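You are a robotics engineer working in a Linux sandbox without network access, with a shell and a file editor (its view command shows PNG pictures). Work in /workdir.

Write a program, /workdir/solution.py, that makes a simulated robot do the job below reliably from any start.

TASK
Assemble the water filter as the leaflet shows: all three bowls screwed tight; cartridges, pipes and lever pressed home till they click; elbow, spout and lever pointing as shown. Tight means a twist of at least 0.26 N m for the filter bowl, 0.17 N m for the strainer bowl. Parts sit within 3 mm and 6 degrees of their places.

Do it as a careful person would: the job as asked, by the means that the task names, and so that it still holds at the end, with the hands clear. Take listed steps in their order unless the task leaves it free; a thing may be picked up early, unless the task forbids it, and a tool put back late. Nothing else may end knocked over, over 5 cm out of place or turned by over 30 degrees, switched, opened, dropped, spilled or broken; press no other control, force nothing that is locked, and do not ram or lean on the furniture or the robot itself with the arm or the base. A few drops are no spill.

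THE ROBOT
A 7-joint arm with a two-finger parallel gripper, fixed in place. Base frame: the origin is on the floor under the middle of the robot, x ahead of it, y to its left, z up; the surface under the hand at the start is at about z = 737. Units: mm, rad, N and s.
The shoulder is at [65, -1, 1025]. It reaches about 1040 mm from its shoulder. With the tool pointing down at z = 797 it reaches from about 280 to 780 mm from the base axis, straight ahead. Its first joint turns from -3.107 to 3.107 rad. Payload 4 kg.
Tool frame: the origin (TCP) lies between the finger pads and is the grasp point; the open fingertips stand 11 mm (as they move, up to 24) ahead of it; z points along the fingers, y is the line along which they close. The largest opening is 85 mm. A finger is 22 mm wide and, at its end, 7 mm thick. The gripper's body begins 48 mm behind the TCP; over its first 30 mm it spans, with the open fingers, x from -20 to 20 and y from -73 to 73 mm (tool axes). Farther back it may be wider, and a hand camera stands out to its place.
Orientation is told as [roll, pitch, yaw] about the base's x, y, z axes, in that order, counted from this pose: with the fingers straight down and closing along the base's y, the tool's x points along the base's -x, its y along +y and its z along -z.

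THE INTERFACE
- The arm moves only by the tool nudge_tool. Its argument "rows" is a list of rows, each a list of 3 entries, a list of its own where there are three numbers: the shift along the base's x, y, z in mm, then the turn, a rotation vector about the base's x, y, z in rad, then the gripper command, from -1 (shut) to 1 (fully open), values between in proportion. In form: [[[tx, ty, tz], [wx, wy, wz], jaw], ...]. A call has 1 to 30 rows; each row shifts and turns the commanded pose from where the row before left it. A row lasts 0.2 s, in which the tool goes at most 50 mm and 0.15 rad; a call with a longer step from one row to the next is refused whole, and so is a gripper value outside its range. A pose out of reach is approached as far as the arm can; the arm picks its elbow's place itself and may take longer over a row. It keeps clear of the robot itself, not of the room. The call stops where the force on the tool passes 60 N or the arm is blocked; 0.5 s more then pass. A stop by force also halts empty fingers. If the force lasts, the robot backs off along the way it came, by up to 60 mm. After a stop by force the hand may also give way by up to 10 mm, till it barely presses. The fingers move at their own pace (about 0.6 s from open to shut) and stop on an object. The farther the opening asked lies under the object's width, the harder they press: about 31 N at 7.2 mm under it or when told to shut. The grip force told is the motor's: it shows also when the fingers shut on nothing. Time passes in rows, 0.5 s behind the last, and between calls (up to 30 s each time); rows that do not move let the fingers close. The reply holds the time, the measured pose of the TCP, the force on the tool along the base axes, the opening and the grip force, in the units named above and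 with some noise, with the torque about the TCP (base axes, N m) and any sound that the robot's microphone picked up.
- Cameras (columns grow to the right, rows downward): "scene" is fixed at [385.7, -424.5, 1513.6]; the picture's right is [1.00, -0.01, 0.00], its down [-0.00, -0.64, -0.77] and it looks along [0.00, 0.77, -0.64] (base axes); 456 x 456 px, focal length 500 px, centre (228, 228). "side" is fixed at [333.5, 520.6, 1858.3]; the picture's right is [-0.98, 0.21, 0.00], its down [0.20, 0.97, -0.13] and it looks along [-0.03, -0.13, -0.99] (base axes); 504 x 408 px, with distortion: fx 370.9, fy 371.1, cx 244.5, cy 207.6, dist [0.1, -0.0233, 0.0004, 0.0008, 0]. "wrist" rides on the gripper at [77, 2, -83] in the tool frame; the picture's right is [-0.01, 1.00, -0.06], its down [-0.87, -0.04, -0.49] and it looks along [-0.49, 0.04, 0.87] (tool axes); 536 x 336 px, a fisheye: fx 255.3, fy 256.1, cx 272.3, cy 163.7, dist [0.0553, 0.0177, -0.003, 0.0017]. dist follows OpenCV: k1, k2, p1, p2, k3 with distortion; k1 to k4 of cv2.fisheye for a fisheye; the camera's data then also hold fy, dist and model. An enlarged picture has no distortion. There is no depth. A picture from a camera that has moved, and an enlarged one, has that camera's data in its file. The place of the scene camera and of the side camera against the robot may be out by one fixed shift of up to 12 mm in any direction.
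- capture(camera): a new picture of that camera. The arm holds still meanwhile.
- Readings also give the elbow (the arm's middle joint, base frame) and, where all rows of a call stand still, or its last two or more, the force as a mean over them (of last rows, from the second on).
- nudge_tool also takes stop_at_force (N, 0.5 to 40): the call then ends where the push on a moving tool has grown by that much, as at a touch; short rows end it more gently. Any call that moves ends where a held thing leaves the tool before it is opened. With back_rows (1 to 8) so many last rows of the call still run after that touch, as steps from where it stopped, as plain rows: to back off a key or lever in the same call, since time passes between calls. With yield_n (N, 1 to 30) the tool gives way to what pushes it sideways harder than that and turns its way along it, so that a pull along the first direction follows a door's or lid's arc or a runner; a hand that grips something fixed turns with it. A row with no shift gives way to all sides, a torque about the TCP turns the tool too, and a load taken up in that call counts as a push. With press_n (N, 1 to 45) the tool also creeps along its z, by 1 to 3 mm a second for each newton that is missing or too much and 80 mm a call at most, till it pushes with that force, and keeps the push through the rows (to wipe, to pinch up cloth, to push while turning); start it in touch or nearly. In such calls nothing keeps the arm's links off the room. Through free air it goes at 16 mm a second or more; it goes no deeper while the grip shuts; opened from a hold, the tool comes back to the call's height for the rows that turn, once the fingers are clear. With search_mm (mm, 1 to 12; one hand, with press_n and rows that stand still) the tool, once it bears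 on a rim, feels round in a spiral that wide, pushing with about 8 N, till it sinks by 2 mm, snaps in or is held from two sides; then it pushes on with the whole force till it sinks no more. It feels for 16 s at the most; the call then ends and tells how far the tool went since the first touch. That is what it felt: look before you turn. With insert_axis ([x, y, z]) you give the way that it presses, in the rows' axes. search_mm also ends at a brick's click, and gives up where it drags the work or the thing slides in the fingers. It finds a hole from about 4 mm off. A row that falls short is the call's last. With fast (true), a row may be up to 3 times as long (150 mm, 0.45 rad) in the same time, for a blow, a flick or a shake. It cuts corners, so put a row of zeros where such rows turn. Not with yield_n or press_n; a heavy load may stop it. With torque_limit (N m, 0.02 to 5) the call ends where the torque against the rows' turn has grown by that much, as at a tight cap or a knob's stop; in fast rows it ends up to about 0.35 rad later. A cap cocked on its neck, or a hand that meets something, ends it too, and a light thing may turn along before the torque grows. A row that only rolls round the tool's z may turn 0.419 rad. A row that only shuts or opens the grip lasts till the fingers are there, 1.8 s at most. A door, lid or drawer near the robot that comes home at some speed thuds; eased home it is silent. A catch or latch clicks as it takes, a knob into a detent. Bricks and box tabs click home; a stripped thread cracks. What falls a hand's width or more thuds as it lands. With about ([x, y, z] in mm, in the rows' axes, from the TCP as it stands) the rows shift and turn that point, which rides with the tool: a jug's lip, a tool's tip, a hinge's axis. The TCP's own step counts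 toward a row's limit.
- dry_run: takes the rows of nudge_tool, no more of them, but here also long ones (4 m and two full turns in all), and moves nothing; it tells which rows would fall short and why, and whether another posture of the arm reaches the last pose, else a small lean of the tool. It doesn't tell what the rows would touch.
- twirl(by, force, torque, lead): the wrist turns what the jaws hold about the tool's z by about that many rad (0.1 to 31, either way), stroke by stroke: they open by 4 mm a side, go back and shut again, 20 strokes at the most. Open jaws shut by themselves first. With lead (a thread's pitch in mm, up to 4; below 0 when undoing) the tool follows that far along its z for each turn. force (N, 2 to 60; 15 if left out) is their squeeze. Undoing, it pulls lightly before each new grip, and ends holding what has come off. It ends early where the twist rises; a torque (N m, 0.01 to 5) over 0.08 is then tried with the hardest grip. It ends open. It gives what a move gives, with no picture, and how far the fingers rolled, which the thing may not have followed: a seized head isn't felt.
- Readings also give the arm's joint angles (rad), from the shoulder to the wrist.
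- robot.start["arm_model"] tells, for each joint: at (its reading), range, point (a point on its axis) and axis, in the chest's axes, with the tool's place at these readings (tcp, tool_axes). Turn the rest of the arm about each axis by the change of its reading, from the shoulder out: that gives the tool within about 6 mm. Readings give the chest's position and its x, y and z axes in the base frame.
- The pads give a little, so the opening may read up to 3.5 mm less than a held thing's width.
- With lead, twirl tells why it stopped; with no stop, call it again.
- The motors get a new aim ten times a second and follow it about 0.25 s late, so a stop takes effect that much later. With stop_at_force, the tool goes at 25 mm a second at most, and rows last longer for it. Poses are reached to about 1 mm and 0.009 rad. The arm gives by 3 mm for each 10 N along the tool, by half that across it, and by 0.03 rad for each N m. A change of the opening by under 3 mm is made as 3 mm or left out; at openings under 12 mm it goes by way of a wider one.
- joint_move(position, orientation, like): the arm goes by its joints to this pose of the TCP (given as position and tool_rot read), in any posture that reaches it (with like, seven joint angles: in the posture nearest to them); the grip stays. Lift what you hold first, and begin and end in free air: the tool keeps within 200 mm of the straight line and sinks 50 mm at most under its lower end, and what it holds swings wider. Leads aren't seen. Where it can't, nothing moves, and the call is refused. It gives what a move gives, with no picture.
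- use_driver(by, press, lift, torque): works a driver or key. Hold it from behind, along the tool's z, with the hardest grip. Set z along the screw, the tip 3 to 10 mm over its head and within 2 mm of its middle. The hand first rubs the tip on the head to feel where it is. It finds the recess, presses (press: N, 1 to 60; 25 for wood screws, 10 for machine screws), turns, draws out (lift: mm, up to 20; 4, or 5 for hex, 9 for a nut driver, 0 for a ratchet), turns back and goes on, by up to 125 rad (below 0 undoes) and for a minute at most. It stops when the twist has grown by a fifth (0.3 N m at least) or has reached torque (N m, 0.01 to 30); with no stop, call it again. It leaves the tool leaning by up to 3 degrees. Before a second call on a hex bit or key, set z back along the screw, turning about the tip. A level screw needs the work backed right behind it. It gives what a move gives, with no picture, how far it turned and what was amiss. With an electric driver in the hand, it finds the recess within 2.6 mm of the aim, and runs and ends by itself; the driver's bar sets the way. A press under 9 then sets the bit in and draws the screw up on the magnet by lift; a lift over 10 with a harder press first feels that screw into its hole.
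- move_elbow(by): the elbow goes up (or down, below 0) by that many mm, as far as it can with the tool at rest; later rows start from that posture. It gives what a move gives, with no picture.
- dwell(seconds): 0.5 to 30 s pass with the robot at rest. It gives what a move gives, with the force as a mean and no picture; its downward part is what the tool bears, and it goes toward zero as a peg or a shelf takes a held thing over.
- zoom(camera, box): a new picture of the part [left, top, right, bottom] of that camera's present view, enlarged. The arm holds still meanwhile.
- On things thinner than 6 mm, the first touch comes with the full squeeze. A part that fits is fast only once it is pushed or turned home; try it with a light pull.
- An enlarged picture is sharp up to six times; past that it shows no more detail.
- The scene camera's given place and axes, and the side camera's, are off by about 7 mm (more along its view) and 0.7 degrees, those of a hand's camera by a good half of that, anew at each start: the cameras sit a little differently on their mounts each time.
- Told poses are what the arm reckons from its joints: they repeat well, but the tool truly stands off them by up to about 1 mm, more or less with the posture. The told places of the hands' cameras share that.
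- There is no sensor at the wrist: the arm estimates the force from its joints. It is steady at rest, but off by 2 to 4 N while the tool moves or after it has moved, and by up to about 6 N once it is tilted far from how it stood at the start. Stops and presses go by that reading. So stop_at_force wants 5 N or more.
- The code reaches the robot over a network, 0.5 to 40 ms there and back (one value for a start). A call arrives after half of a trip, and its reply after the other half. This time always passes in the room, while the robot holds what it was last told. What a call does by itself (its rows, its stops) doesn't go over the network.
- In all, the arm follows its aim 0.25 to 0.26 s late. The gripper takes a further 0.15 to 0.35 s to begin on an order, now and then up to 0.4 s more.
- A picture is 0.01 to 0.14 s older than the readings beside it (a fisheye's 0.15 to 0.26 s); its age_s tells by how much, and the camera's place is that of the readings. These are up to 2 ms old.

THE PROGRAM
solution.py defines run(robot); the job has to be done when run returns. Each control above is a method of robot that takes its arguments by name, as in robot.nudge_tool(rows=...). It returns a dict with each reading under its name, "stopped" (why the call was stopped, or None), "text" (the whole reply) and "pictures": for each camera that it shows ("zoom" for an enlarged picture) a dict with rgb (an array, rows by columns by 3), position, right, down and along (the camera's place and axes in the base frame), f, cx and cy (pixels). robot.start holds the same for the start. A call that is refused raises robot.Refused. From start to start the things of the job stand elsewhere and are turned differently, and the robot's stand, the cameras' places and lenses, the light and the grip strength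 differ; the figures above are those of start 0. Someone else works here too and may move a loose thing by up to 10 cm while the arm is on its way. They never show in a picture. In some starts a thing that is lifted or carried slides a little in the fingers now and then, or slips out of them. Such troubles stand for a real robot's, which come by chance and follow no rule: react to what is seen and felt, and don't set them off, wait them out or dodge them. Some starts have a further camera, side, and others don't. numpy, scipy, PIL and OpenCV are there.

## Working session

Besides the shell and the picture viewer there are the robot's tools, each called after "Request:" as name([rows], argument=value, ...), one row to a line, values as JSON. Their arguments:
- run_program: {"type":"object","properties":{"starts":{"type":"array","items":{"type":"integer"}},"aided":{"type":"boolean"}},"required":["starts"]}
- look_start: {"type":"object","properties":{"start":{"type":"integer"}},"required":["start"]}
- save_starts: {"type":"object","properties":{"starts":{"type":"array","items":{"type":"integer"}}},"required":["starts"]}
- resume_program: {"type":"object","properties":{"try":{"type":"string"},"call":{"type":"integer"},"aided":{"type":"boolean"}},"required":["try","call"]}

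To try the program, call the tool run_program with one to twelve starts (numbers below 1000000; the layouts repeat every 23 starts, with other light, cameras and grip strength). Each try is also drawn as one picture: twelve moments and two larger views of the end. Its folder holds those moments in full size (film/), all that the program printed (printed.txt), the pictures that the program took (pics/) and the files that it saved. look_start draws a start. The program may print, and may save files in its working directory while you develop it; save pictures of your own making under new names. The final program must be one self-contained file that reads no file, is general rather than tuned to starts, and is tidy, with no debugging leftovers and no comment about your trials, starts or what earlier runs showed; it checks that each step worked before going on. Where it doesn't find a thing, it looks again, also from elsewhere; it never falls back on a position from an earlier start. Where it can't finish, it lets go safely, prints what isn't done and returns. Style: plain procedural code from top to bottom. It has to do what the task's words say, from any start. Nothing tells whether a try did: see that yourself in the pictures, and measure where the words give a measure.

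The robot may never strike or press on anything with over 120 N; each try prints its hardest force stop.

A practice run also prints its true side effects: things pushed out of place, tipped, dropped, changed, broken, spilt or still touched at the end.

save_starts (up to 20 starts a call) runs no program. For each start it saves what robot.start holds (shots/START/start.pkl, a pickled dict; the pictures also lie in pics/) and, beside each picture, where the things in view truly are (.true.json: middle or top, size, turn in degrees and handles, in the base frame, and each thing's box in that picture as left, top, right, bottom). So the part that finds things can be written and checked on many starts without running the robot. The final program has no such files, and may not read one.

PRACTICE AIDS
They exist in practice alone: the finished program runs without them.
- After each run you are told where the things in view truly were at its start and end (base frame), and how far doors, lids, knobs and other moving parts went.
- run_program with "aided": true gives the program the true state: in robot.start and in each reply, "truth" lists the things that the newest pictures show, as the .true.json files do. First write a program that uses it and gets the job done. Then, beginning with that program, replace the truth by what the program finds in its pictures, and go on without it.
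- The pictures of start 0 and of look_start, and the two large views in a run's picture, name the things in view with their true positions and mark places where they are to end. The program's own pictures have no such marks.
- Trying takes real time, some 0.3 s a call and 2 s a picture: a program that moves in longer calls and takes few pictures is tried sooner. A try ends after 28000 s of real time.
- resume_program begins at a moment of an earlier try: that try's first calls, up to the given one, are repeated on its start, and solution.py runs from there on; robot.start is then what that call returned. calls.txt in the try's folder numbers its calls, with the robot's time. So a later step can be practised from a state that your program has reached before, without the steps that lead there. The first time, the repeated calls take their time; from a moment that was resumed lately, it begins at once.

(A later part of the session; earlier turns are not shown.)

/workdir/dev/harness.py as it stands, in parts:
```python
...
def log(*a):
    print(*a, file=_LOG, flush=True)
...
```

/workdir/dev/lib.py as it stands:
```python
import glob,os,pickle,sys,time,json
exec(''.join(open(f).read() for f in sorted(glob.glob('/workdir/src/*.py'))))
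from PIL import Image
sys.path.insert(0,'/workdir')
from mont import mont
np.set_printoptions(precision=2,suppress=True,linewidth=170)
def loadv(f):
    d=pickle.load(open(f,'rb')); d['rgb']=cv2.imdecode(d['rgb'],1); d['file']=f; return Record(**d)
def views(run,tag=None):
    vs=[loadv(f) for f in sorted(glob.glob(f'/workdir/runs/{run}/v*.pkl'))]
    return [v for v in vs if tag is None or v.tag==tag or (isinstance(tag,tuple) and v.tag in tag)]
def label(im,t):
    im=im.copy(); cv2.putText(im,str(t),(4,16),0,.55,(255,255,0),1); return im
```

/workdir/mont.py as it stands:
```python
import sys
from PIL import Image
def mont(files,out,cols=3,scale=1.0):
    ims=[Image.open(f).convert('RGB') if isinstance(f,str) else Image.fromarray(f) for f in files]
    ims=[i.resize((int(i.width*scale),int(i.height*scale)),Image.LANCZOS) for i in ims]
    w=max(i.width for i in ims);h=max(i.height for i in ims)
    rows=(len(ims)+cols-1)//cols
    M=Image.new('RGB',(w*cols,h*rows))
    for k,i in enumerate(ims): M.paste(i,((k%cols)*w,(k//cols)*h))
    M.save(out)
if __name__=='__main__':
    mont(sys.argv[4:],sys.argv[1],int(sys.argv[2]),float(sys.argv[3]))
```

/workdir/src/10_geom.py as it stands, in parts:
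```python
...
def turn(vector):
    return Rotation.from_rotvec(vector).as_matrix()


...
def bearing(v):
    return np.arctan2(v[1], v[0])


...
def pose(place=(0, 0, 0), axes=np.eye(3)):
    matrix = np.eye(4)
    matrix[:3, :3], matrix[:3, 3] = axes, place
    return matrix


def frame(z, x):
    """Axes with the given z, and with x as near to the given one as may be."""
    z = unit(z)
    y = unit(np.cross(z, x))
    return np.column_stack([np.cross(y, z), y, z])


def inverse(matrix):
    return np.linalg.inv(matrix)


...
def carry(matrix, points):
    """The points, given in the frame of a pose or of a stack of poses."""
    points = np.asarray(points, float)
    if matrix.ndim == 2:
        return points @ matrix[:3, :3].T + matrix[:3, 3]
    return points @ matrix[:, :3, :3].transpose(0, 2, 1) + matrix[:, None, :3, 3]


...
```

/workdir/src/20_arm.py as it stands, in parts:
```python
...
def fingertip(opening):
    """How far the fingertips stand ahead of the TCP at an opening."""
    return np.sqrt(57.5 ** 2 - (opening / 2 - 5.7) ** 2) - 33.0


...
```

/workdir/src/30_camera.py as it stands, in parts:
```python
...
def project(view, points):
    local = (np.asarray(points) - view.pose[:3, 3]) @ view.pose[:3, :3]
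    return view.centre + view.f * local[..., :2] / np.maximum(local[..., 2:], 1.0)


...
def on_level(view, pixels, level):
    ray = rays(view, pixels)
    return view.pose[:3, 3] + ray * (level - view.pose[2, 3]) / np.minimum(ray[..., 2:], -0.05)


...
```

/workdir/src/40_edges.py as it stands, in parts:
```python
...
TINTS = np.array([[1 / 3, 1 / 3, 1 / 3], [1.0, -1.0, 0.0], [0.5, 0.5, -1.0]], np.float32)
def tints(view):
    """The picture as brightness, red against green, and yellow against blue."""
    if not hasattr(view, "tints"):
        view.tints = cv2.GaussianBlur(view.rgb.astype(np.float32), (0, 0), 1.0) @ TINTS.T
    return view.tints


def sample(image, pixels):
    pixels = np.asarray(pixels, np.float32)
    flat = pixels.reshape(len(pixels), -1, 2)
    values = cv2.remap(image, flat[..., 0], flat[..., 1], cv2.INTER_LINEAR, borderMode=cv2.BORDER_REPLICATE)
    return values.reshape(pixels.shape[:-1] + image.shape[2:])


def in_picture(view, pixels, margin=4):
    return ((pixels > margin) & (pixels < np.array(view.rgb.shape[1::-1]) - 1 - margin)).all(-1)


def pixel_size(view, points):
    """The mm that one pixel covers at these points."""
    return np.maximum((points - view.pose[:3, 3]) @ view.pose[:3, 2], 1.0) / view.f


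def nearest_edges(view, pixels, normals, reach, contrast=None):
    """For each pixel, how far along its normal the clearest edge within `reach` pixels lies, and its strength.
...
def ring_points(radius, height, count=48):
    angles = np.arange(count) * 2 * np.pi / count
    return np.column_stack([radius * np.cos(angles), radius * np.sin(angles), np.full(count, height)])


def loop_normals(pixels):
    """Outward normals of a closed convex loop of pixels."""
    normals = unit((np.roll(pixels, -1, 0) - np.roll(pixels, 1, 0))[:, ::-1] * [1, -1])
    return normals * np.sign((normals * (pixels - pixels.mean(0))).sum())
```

```bash
cd /workdir; cat > src/50_room.py <<'EOF'
# ---------------------------------------------------------------- the manifold and the room

BLUER, LIGHTER = np.array([0.0, 0.0, -1.0]), np.array([1.0, 0.0, 0.0])
COLLETS = np.array([[-128.4, -36.1, 53.0], [0.8, -43.0, 53.0], [56.8, -43.0, 53.0], [133.85, 34.2, 53.0]])
NECKS = np.array([[-12.3, 22.05, 48.8], [69.75, 22.05, 48.8]])
STRAINER_NECK = np.array([-87.4, 22.05, 44.7])
VALVE = np.array([125.85, -32.0, 37.9])
DECK = 33.0
LANDMARKS = ([(place, 9.4, BLUER) for place in COLLETS] + [(place - 0.4 * Z, 5.0, LIGHTER) for place in NECKS]
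             + [(place, 22.2, LIGHTER) for place in NECKS] + [(STRAINER_NECK, 14.2, LIGHTER), (VALVE, 11.9, LIGHTER)])


def on_manifold(job, points):
    return carry(job.manifold, np.asarray(points) * job.scale)


def blue_spots(view, level):
    """The pixels at the middle of the blue patches that are of a collet's size."""
    blue = -tints(view)[..., 2] / (tints(view)[..., 0] + 12)
    spots = []
    for least in (0.2, 0.1, 0.32):
        patches = cv2.morphologyEx((blue > least).astype(np.uint8), cv2.MORPH_CLOSE, np.ones((3, 3)))
        for contour in cv2.findContours(patches, cv2.RETR_EXTERNAL, cv2.CHAIN_APPROX_NONE)[0]:
            middle, radius = cv2.minEnclosingCircle(contour)
            size = radius * pixel_size(view, on_level(view, middle, level))
            if (7 < size < 12.5 and cv2.contourArea(cv2.convexHull(contour)) > 1.7 * radius ** 2
                    and all(np.linalg.norm(spot - middle) > radius for spot in spots)):
                spots.append(np.array(middle))
    return np.reshape(spots, (-1, 2))


def spot_manifold(job, view):
    """Places the manifold roughly, by the pattern of its four blue collets. False if they aren't in view."""
    level = job.level + COLLETS[0, 2]
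    spots = on_level(view, blue_spots(view, level), level)[:, :2] @ [1, 1j]
    pattern = COLLETS[:, :2] @ [1, 1j]
    least = 5.0
    for first in spots:
        for last in spots:
            factor = (last - first) / (pattern[3] - pattern[0])
            origin = first - factor * pattern[0]
            miss = np.abs((origin + factor * pattern)[:, None] - spots).min(1).max()
            if 0.82 < abs(factor) < 1.2 and miss < least:
                least, job.scale = miss, abs(factor)
                job.manifold = pose([origin.real, origin.imag, job.level], turn(Z * np.angle(factor)))
    return least < 5.0


def landmark_edges(job, view, reach):
    """Points on the manifold's round edges, where they are seen, and the edges' normals in mm a pixel."""
    found = [(np.zeros((0, 3)), np.zeros((0, 2)), np.zeros((0, 2)))]
    for place, radius, contrast in LANDMARKS:
        points = place + ring_points(radius, 0, 32)
        world = on_manifold(job, points)
        pixels, size = project(view, world), pixel_size(view, world).mean()
        if in_picture(view, pixels).any():
            normals = loop_normals(pixels)
            offset, strength = nearest_edges(view, pixels, normals, reach / size, contrast)
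            far_side = ((project(view, world + Z) - pixels) * normals).sum(1) * size > -0.15
            good = in_picture(view, pixels, 8) & (strength > 0.02) & (far_side | (radius < 6) | (radius > 13))
            found.append((points[good], (pixels + normals * offset[:, None])[good], normals[good] * size))
    return [np.concatenate(column) for column in zip(*found)]


def collet_spots(job, view):
    """As landmark_edges, but coarse: the middles of the collets, each once for columns and once for rows."""
    spots = blue_spots(view, job.level + COLLETS[0, 2] * job.scale)
    found = [(np.zeros((0, 3)), np.zeros((0, 2)), np.zeros((0, 2)))]
    for place in COLLETS:
        pixel, size = project(view, on_manifold(job, place)), pixel_size(view, on_manifold(job, place))
        misses = np.linalg.norm(spots - pixel, axis=1) * size
        if len(spots) and misses.min() < 24 and in_picture(view, spots[misses.argmin()], 10 / size):
            found.append(([place] * 2, [spots[misses.argmin()]] * 2, np.eye(2) * size))
    return [np.concatenate(column) for column in zip(*found)]


def calibrate(job, views):
    """Fits the camera's place on the hand together with the manifold's pose and scale. False if it fits badly."""
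    manifold, scale, told = job.manifold, job.scale, job.mount @ inverse(job.correction)

    def misses(x):
        job.correction = pose(x[:3], turn(x[3:6] / 400))
        job.manifold, job.scale = manifold @ pose(x[6:9] * 3, turn(Z * x[9] / 100)), scale + x[10] / 100
        for view in views:
            view.pose = view.told @ job.correction
        return np.concatenate([((project(view, on_manifold(job, points)) - pixels) * normals).sum(1)
                               for view, (points, pixels, normals) in zip(views, seen)] + [x / 30])

    guess = np.zeros(11)
    for reach in (None, None, 2.0, 1.2, 0.8):
        seen = [landmark_edges(job, view, reach) if reach else collet_spots(job, view) for view in views]
        guess = least_squares(misses, guess, loss="soft_l1", f_scale=(reach or 3) / 4).x
        left = np.abs(misses(guess))
        job.level = job.manifold[2, 3]
    job.mount = told @ job.correction
    return (left < 0.3).sum() > max(300, 0.6 * len(left))


def top_view(view, where, low, high, step=1.0):
    """The picture's tints laid flat on a rectangle in the plane of a pose, and which of it the picture covers."""
    grid = np.stack(np.meshgrid(np.arange(low[0], high[0], step), np.arange(low[1], high[1], step), [0.0]), -1)
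    pixels = project(view, carry(where, grid[:, :, 0]))
    return sample(tints(view), pixels), in_picture(view, pixels) & ~hidden_by_hand(view, pixels)


def find_worktop(job, views):
    """The worktop's frame (x along its front edge, y to the wall), and its extent in that frame."""
    def profiles(where):
        sums = np.zeros((3, 400, 640))
        for view in views:
            flat, seen = top_view(view, where, (-640, -400), (640, 400), 2.0)
            seen = cv2.erode(seen.astype(np.uint8), np.ones((3, 3))) / (flat[..., 0] + 25)
            back, right = np.gradient(flat, axis=(0, 1))
            sums += np.clip([back[..., 0] / 3, np.linalg.norm(back, axis=2), np.linalg.norm(right, axis=2)] * seen,
                            -0.1, 0.1)
        return sums[0, :, 110:530].sum(1), sums[1, :, 110:530].sum(1), sums[2, 130:310].sum(0)

    frames = [job.worktop @ pose(axes=turn(Z * angle)) for angle in np.arange(-0.3, 0.3, 0.012)]
    where = max(frames, key=lambda f: profiles(f)[0][:160].max())
    rise, across, along = profiles(where)
    front = rise[:160].argmax()
    back = front + 205 + across[front + 205:front + 245].argmax()
    left, right = 45 + along[45:115].argmax(), 510 + along[510:585].argmax()
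    return where, np.array([[left * 2 - 640, front * 2 - 400], [right * 2 - 640, back * 2 - 400]], float)


LEAFLET_LEAN = 0.5
LEAFLET_COLUMNS = np.linspace(-0.48, 0.48, 5)
LEAFLET_ROWS = np.linspace(0.02, 0.635, 4)
LEAFLET_HEIGHT = 0.71


EOF
cat >> src/40_edges.py <<'EOF'
def hidden_by_hand(view, pixels):
    if not hasattr(view, "hand"):
        tip, half = fingertip(view.opening), view.opening / 2
        shapes = [(12, [(half - 1, tip + 1), (half + 9, tip + 1), (half + 15, tip - 14), (half + 17, tip - 40),
                        (half - 1, tip - 40)]),
                  (21, [(half - 2, tip - 36), (half + 33, tip - 42), (75, -68), (0, -62)])]
        view.hand = np.zeros(view.rgb.shape[:2], np.float32)
        for side in (-1, 1):
            for wide, profile in shapes:
                corners = project(view, carry(view.tool, [[x, side * y, z] for x in (-wide, wide) for y, z in profile]))
                cv2.fillConvexPoly(view.hand, cv2.convexHull(np.clip(corners, -9000, 9000).astype(np.int32)), 1)
    return sample(view.hand, pixels) > 0


EOF
cat > dev/t_room.py <<'EOF'
exec(open('dev/lib.py').read())
def setup(run):
    vs=views(run); v=vs[0]
    job=Record(level=737.,correction=np.eye(4),mount=v.job['mount'],solids={},parts={})
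    ms=[v for v in vs if v.tag=='manifold']
    ok=spot_manifold(job,ms[0]); ok2=calibrate(job,ms)
    for v in vs: v.pose=v.told@job.correction
    job.ok=(ok,ok2)
    job.worktop=job.manifold if job.manifold[:3,1]@job.manifold[:3,3]>0 else job.manifold@pose(axes=turn(Z*np.pi))
    job.truth={}
    for v in vs:
        for t in v.truth or []: job.truth[(t['name'],)+tuple(np.round(np.array(t['centre'])/20))]=t
    return job,vs
RUNS=sorted((os.path.basename(d) for d in glob.glob('runs/008*')),key=lambda s:int(s.split('start')[1])%23)
if __name__=='__main__':
    ims=[]
    for run in RUNS:
        job,vs=setup(run)
        t=[t for t in vs[0].truth if t['name']=='filter manifold'][0]
        t0=time.time()
        sv=[v for v in vs if v.tag=='survey']
        W,ext=find_worktop(job,sv)
        print(run,job.ok,job.manifold[:3,3]-[*t['centre'][:2],t['foot_top_z'][0]],'%.1f'%(job.scale*320-t['size'][0]),job.correction[:3,3],'%.1f'%np.degrees(bearing(W[:3,0])),ext.ravel(),ext[1]-ext[0],'%.1fs'%(time.time()-t0))
        im=np.zeros((300,600,3),'f')
        for v in sv:
            f,s=top_view(v,W,(-600,-250),(600,350),2); im[s]=f[s]
        im=np.clip(im@np.linalg.inv(TINTS).T,0,255).astype('u1'); e=((ext+[600,250])/2).astype(int); cv2.rectangle(im,e[0],e[1],(255,0,255)); ims.append(im[::-1].copy())
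    mont(ims,'tmp/a.png',3,1)
EOF
python3 dev/t_room.py
```

```text
008_start23 (np.True_, np.True_) [-0.01 -0.4   1.38] -0.1 [-2.54 -0.48 -3.11] -40.8 [-488. -144.  458.  306.] [946. 450.] 7.0s
008_start1 (np.True_, np.True_) [ 0.3  -0.01 -0.03] -0.1 [ 0.68  2.25 -1.94] -41.0 [-478. -154.  462.  298.] [940. 452.] 5.9s
008_start2 (np.True_, np.True_) [ 0.12 -0.09  0.06] 0.2 [4.38 0.51 5.75] -39.6 [-470. -170.  476.  276.] [946. 446.] 5.9s
008_start3 (np.True_, np.True_) [ 0.02  0.61 -0.44] 0.2 [4.21 5.38 0.84] -46.8 [-484. -168.  458.  280.] [942. 448.] 6.2s
008_start4 (np.True_, np.True_) [-1.17 -0.06  0.57] -0.7 [ 0.48  0.97 -4.58] -44.9 [-470. -166.  472.  284.] [942. 450.] 6.0s
008_start5 (np.True_, np.True_) [-0.6   0.44  0.08] 0.5 [-0.13 -0.87 -3.75] -45.9 [-470. -170.  476.  276.] [946. 446.] 6.1s
008_start6 (np.True_, np.True_) [ 0.55 -0.02 -0.48] 0.4 [-0.43 -1.83  7.31] -41.5 [-454. -160.  494.  288.] [948. 448.] 6.0s
008_start30 (np.True_, np.True_) [ 0.36 -0.38  0.59] -1.2 [-0.7   1.49  2.59] -39.8 [-496. -152.  450.  298.] [946. 450.] 6.2s
008_start8 (np.True_, np.True_) [0.31 0.6  0.13] 0.1 [-2.23 -0.48 -9.12] -43.6 [-512. -156.  440.  296.] [952. 452.] 6.1s
008_start9 (np.True_, np.True_) [ 0.35 -0.35  0.52] 0.1 [ 1.09 -0.78 -0.53] -50.5 [-468. -140.  474.  308.] [942. 448.] 5.7s
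008_start10 (np.True_, np.True_) [ 0.5  -0.6  -0.45] -0.2 [ 2.31  3.52 -9.82] -43.1 [-470. -170.  474.  282.] [944. 452.] 5.9s
008_start11 (np.True_, np.True_) [-0.16 -0.11  0.19] 0.9 [-2.53 -1.83  7.1 ] -45.7 [-470. -170.  470.  276.] [940. 446.] 5.4s
```

View /workdir/tmp/a.png

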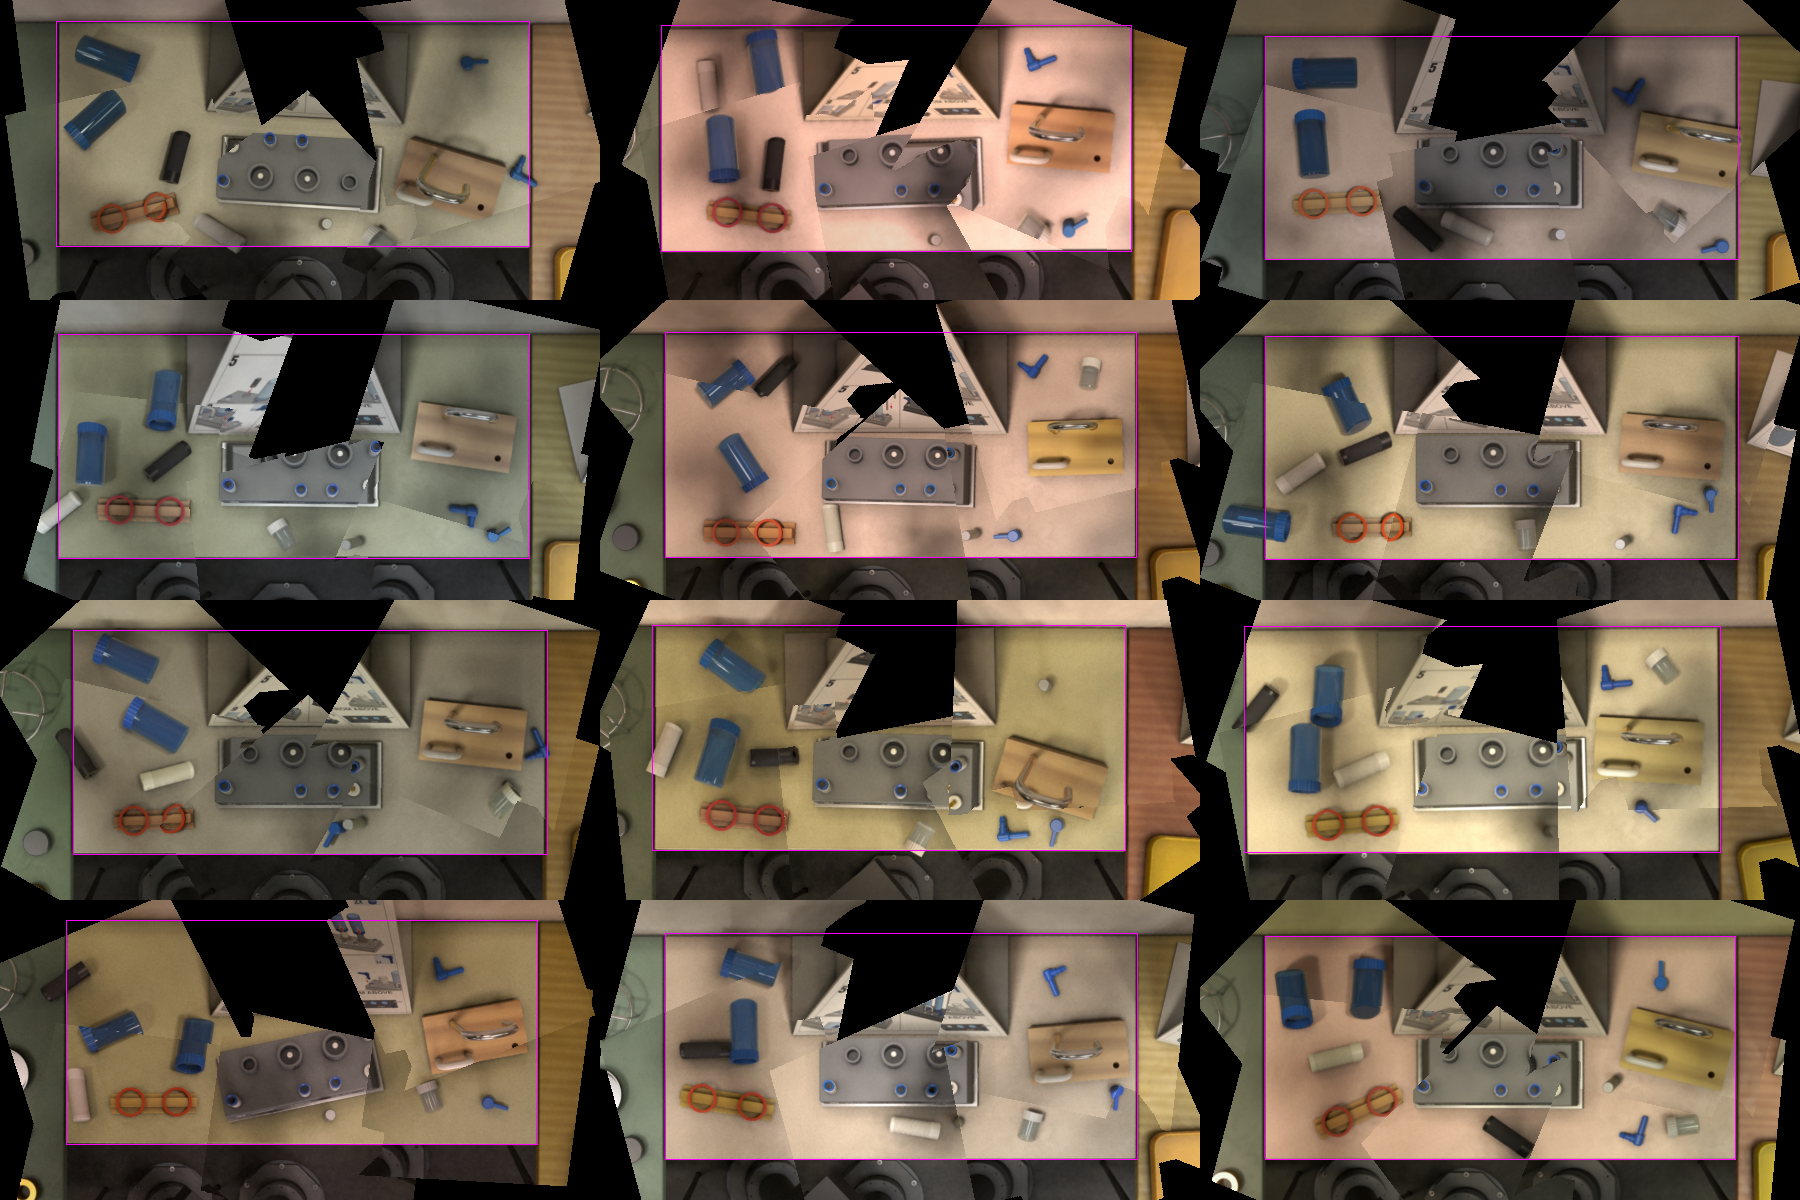

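```bash
cd /workdir
cat > dev/mkcache.py <<'EOF'
exec(open('dev/t_room.py').read().split("if __name__")[0])
C={}
for run in RUNS:
    job,vs=setup(run)
    job.worktop,job.extent=find_worktop(job,[v for v in vs if v.tag=='survey'])
    C[run]=job
    for t in job.truth.values():
        if t['name']=='leaflet':
            c=carry(inverse(job.worktop),t['centre']); print(run,'du %.0f front %.0f back gap %.0f dyaw %.1f'%(c[0]-job.extent[:,0].mean(),c[1]-t['size'][1]/2,job.extent[1,1]-c[1]-t['size'][1]/2,t['yaw']-np.degrees(bearing(job.worktop[:3,0]))),t['size'])
pickle.dump(C,open('tmp/cache.pkl','wb'))
EOF
python3 dev/mkcache.py
cat >> dev/lib.py <<'EOF'
def cached(run):
    job=pickle.load(open('/workdir/tmp/cache.pkl','rb'))[run]; vs=views(run)
    for v in vs: v.pose=v.told@job.correction
    return job,vs
RUNS=sorted((os.path.basename(d) for d in glob.glob('/workdir/runs/008*')),key=lambda s:int(s.split('start')[1])%23)
def ortho(v,P,lo,hi,res,step,gamma=.7):
    g=np.stack(np.meshgrid(np.arange(lo[0],hi[0],res),np.arange(hi[1],lo[1],-res),[0.]),-1)[:,:,0]
    im=sample(v.rgb,project(v,carry(P,g))); im=((im/255.)**gamma*255).astype('u1')
    for x in np.arange(np.ceil(lo[0]/step)*step,hi[0],step):
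        for y in np.arange(np.ceil(lo[1]/step)*step,hi[1],step): cv2.circle(im,(int(round((x-lo[0])/res)),int(round((hi[1]-y)/res))),1,(255,255,0),-1)
        cv2.putText(im,'%d'%x,(int((x-lo[0])/res)-8,10),0,.33,(255,255,255))
    for y in np.arange(np.ceil(lo[1]/step)*step,hi[1],step): cv2.putText(im,'%d'%y,(0,int((hi[1]-y)/res)+3),0,.33,(255,255,255))
    return im
EOF
python3 - <<'EOF'
exec(open('dev/lib.py').read())
ims=[]
for run in ('008_start4','008_start9'):
    job,vs=cached(run); t=[t for t in job.truth.values() if t['name']=='leaflet'][0]; w,d,h=t['size']
    P=pose(t['centre'],job.worktop[:3,:3])@pose([0,-d/2,-h/2],turn(X*(np.pi/2-0.61))*w/1000)
    ims.append(ortho([v for v in vs if v.tag=='leaflet'][0],P,(-550,-50),(550,850),1.6,50))
mont(ims,'tmp/a.png',2,1)
EOF
```

```text
008_start23 du 29 front 113 back gap 11 dyaw -3.2 [396.0, 182.0, 250.0]
008_start23 du 802 front 13 back gap 111 dyaw -29.2 [396.0, 182.0, 250.0]
008_start1 du 9 front 107 back gap 12 dyaw 1.0 [391.0, 179.0, 247.0]
008_start2 du -3 front 81 back gap 3 dyaw -0.4 [419.0, 192.0, 265.0]
008_start2 du 715 front -29 back gap 113 dyaw -7.4 [419.0, 192.0, 265.0]
008_start3 du 1 front 81 back gap 3 dyaw -0.2 [428.0, 196.0, 270.0]
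008_start4 du -1 front 83 back gap 4 dyaw -0.1 [429.0, 197.0, 271.0]
008_start5 du -3 front 79 back gap 2 dyaw -0.1 [425.0, 195.0, 269.0]
008_start5 du 720 front -9 back gap 90 dyaw -18.1 [425.0, 195.0, 269.0]
008_start6 du -3 front 94 back gap 8 dyaw -0.5 [406.0, 186.0, 256.0]
008_start30 du 2 front 94 back gap 11 dyaw 0.8 [420.0, 193.0, 265.0]
008_start8 du 0 front 95 back gap 10 dyaw 0.6 [416.0, 191.0, 263.0]
008_start9 du 17 front 119 back gap 4 dyaw 0.5 [404.0, 185.0, 255.0]
008_start10 du -3 front 77 back gap 6 dyaw 0.1 [433.0, 199.0, 274.0]
008_start10 du 740 front 19 back gap 64 dyaw -12.9 [433.0, 199.0, 274.0]
008_start11 du -0 front 78 back gap 1 dyaw -0.3 [430.0, 197.0, 271.0]
```

View /workdir/tmp/a.png

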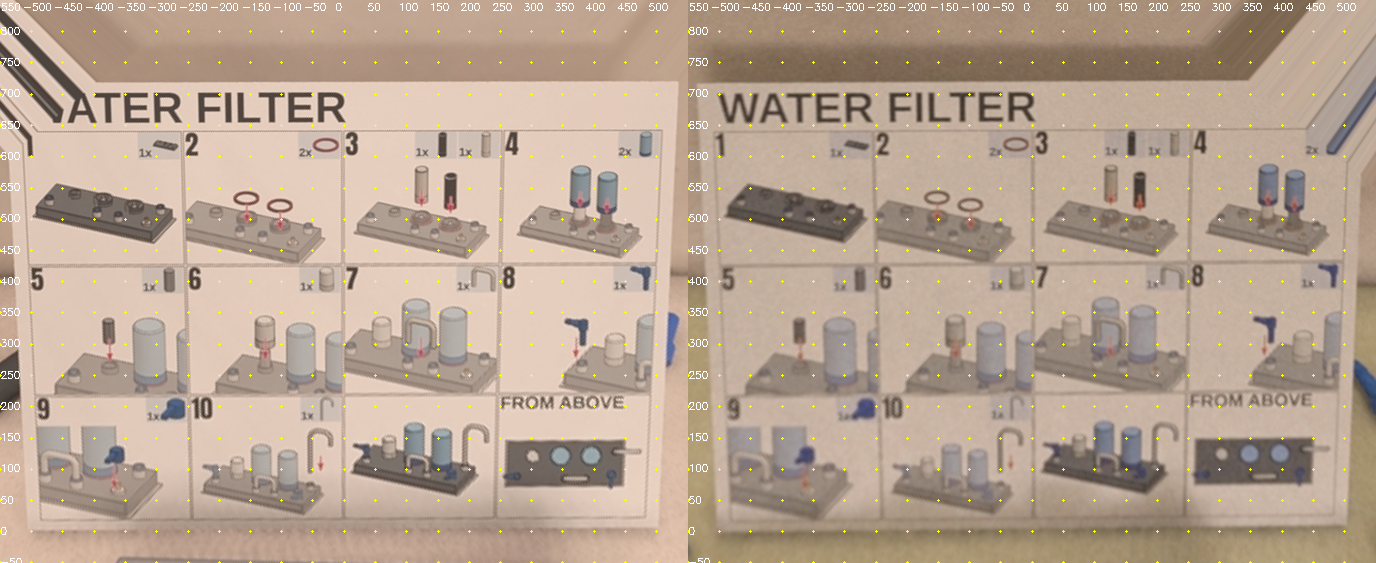

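```bash
cd /workdir; python3 - <<'EOF'
exec(open('dev/lib.py').read())
for run in ('008_start4','008_start10'):
    job,vs=cached(run); t=[t for t in job.truth.values() if t['name']=='leaflet'][0]; w,d,h=t['size']
    v=[v for v in vs if v.tag=='leaflet'][0]
    for lean in (.38,.41,.436,.46,.49,.52):
        P=pose(t['centre'],job.worktop[:3,:3])@pose([0,-d/2,-h/2],turn(X*(np.pi/2-lean))*w/1000)
        f,s=top_view(v,P,(-550,-50),(550,850),1.); g=np.log(f[...,0]+10); g=cv2.GaussianBlur(g,(0,0),6)-g
        a,b=np.median(g[80:600],0),np.median(g[:,150:950],1)
        pk=lambda a,n:np.sort(np.argsort(-a*(a==ndimage.maximum_filter(a,41)))[:n])
        print(lean,pk(a,5)-550,'%.3f'%a[pk(a,5)].mean(),pk(b,4)-50)
EOF
```

```text
0.38 [-239  -49   -1   93  474] 0.027 [263 478 680 753]
0.41 [-505 -239  -49   -1   96] 0.028 [256 469 673 746]
0.436 [-506 -240  -50   -1  236] 0.032 [250 462 667 742]
0.46 [-474 -240   -1  237  500] 0.041 [245 456 662 738]
0.49 [-505 -480 -241   -1  239] 0.056 [240 449 656 733]
0.52 [-511 -484 -244   -1  240] 0.064 [-50 443 652 730]
0.38 [-237  -47    1   96  237] 0.023 [267 479 681 754]
0.41 [-497 -238  -47    1  235] 0.024 [260 470 673 747]
0.436 [-500 -238  -48    0  238] 0.027 [254 462 667 743]
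0.46 [-506 -472 -238    0  239] 0.032 [250 456 662 738]
0.49 [-502 -477 -239    0  240] 0.044 [243 449 656 734]
0.52 [-508 -482 -241    0  242] 0.052 [239 443 651 730]
```

```bash
cd /workdir && ls -la . src dev runs | head -100 && cat build.sh
```

```text
.:
total 88
drwxr-xr-x 10 agent agent  4096 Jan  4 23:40 .
drwxr-xr-x 22 root  root   4096 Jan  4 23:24 ..
drwxr-xr-x  2 agent agent  4096 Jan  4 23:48 __pycache__
-rw-r--r--  1 agent agent  1126 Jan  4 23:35 base.py
-rwxr-xr-x  1 agent agent   152 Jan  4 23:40 build.sh
drwxr-xr-x  2 agent agent  4096 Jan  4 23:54 dev
-rw-r--r--  1 agent agent   570 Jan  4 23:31 mont.py
-rw-r--r--  1 agent agent   874 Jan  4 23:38 ortho0.py
drwxr-xr-x  2 agent agent  4096 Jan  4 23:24 pics
drwxr-xr-x 23 agent agent  4096 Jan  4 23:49 runs
drwxr-xr-x 24 agent agent  4096 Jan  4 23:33 shots
-rw-r--r--  1 agent agent 24169 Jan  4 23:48 solution.py
drwxr-xr-x  2 agent agent  4096 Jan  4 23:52 src
drwxr-xr-x  3 agent agent  4096 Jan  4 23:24 start0
-rw-r--r--  1 agent agent   997 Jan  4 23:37 t1.py
drwxr-xr-x  2 agent agent  4096 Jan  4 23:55 tmp

dev:
total 44
drwxr-xr-x  2 agent agent 4096 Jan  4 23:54 .
drwxr-xr-x 10 agent agent 4096 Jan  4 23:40 ..
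-rw-r--r--  1 agent agent 1270 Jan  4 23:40 collect1.py
-rw-r--r--  1 agent agent 1559 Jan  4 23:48 collect2.py
-rw-r--r--  1 agent agent 2891 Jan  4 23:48 harness.py
-rw-r--r--  1 agent agent 1820 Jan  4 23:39 kin.py
-rw-r--r--  1 agent agent 1589 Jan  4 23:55 lib.py
-rw-r--r--  1 agent agent 3142 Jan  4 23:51 manfit.py
-rw-r--r--  1 agent agent 1144 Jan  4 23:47 manmodel.py
-rw-r--r--  1 agent agent  561 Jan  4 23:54 mkcache.py
-rw-r--r--  1 agent agent 1511 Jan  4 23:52 t_room.py

runs:
total 92
drwxr-xr-x 23 agent agent 4096 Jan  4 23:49 .
drwxr-xr-x 10 agent agent 4096 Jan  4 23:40 ..
drwxr-xr-x  4 agent agent 4096 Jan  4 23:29 002_start0
drwxr-xr-x  4 agent agent 4096 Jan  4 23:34 004_start1
drwxr-xr-x  4 agent agent 4096 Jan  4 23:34 004_start4
drwxr-xr-x  4 agent agent 4096 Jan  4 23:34 004_start6
drwxr-xr-x  4 agent agent 4096 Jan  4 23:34 004_start7
drwxr-xr-x  4 agent agent 4096 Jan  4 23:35 005_start1
drwxr-xr-x  4 agent agent 4096 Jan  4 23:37 006_start1
drwxr-xr-x  4 agent agent 4096 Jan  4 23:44 007_start0
drwxr-xr-x  4 agent agent 4096 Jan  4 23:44 007_start7
drwxr-xr-x  4 agent agent 4096 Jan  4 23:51 008_start1
drwxr-xr-x  4 agent agent 4096 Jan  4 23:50 008_start10
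drwxr-xr-x  4 agent agent 4096 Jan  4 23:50 008_start11
drwxr-xr-x  4 agent agent 4096 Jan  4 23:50 008_start2
drwxr-xr-x  4 agent agent 4096 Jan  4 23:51 008_start23
drwxr-xr-x  4 agent agent 4096 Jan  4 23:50 008_start3
drwxr-xr-x  4 agent agent 4096 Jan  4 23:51 008_start30
drwxr-xr-x  4 agent agent 4096 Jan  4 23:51 008_start4
drwxr-xr-x  4 agent agent 4096 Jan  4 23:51 008_start5
drwxr-xr-x  4 agent agent 4096 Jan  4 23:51 008_start6
drwxr-xr-x  4 agent agent 4096 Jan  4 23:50 008_start8
drwxr-xr-x  4 agent agent 4096 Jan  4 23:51 008_start9

src:
total 40
drwxr-xr-x  2 agent agent  4096 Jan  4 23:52 .
drwxr-xr-x 10 agent agent  4096 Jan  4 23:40 ..
-rw-r--r--  1 agent agent  3502 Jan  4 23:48 10_geom.py
-rw-r--r--  1 agent agent 10033 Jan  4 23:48 20_arm.py
-rw-r--r--  1 agent agent  3454 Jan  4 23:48 30_camera.py
-rw-r--r--  1 agent agent  3520 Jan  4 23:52 40_edges.py
-rw-r--r--  1 agent agent  6973 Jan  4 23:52 50_room.py
#!/bin/bash
# usage: build.sh [dev files...]
cd /workdir; cat src/*.py "$@" > solution.py; python3 -m py_compile solution.py && wc -l solution.py; date
```

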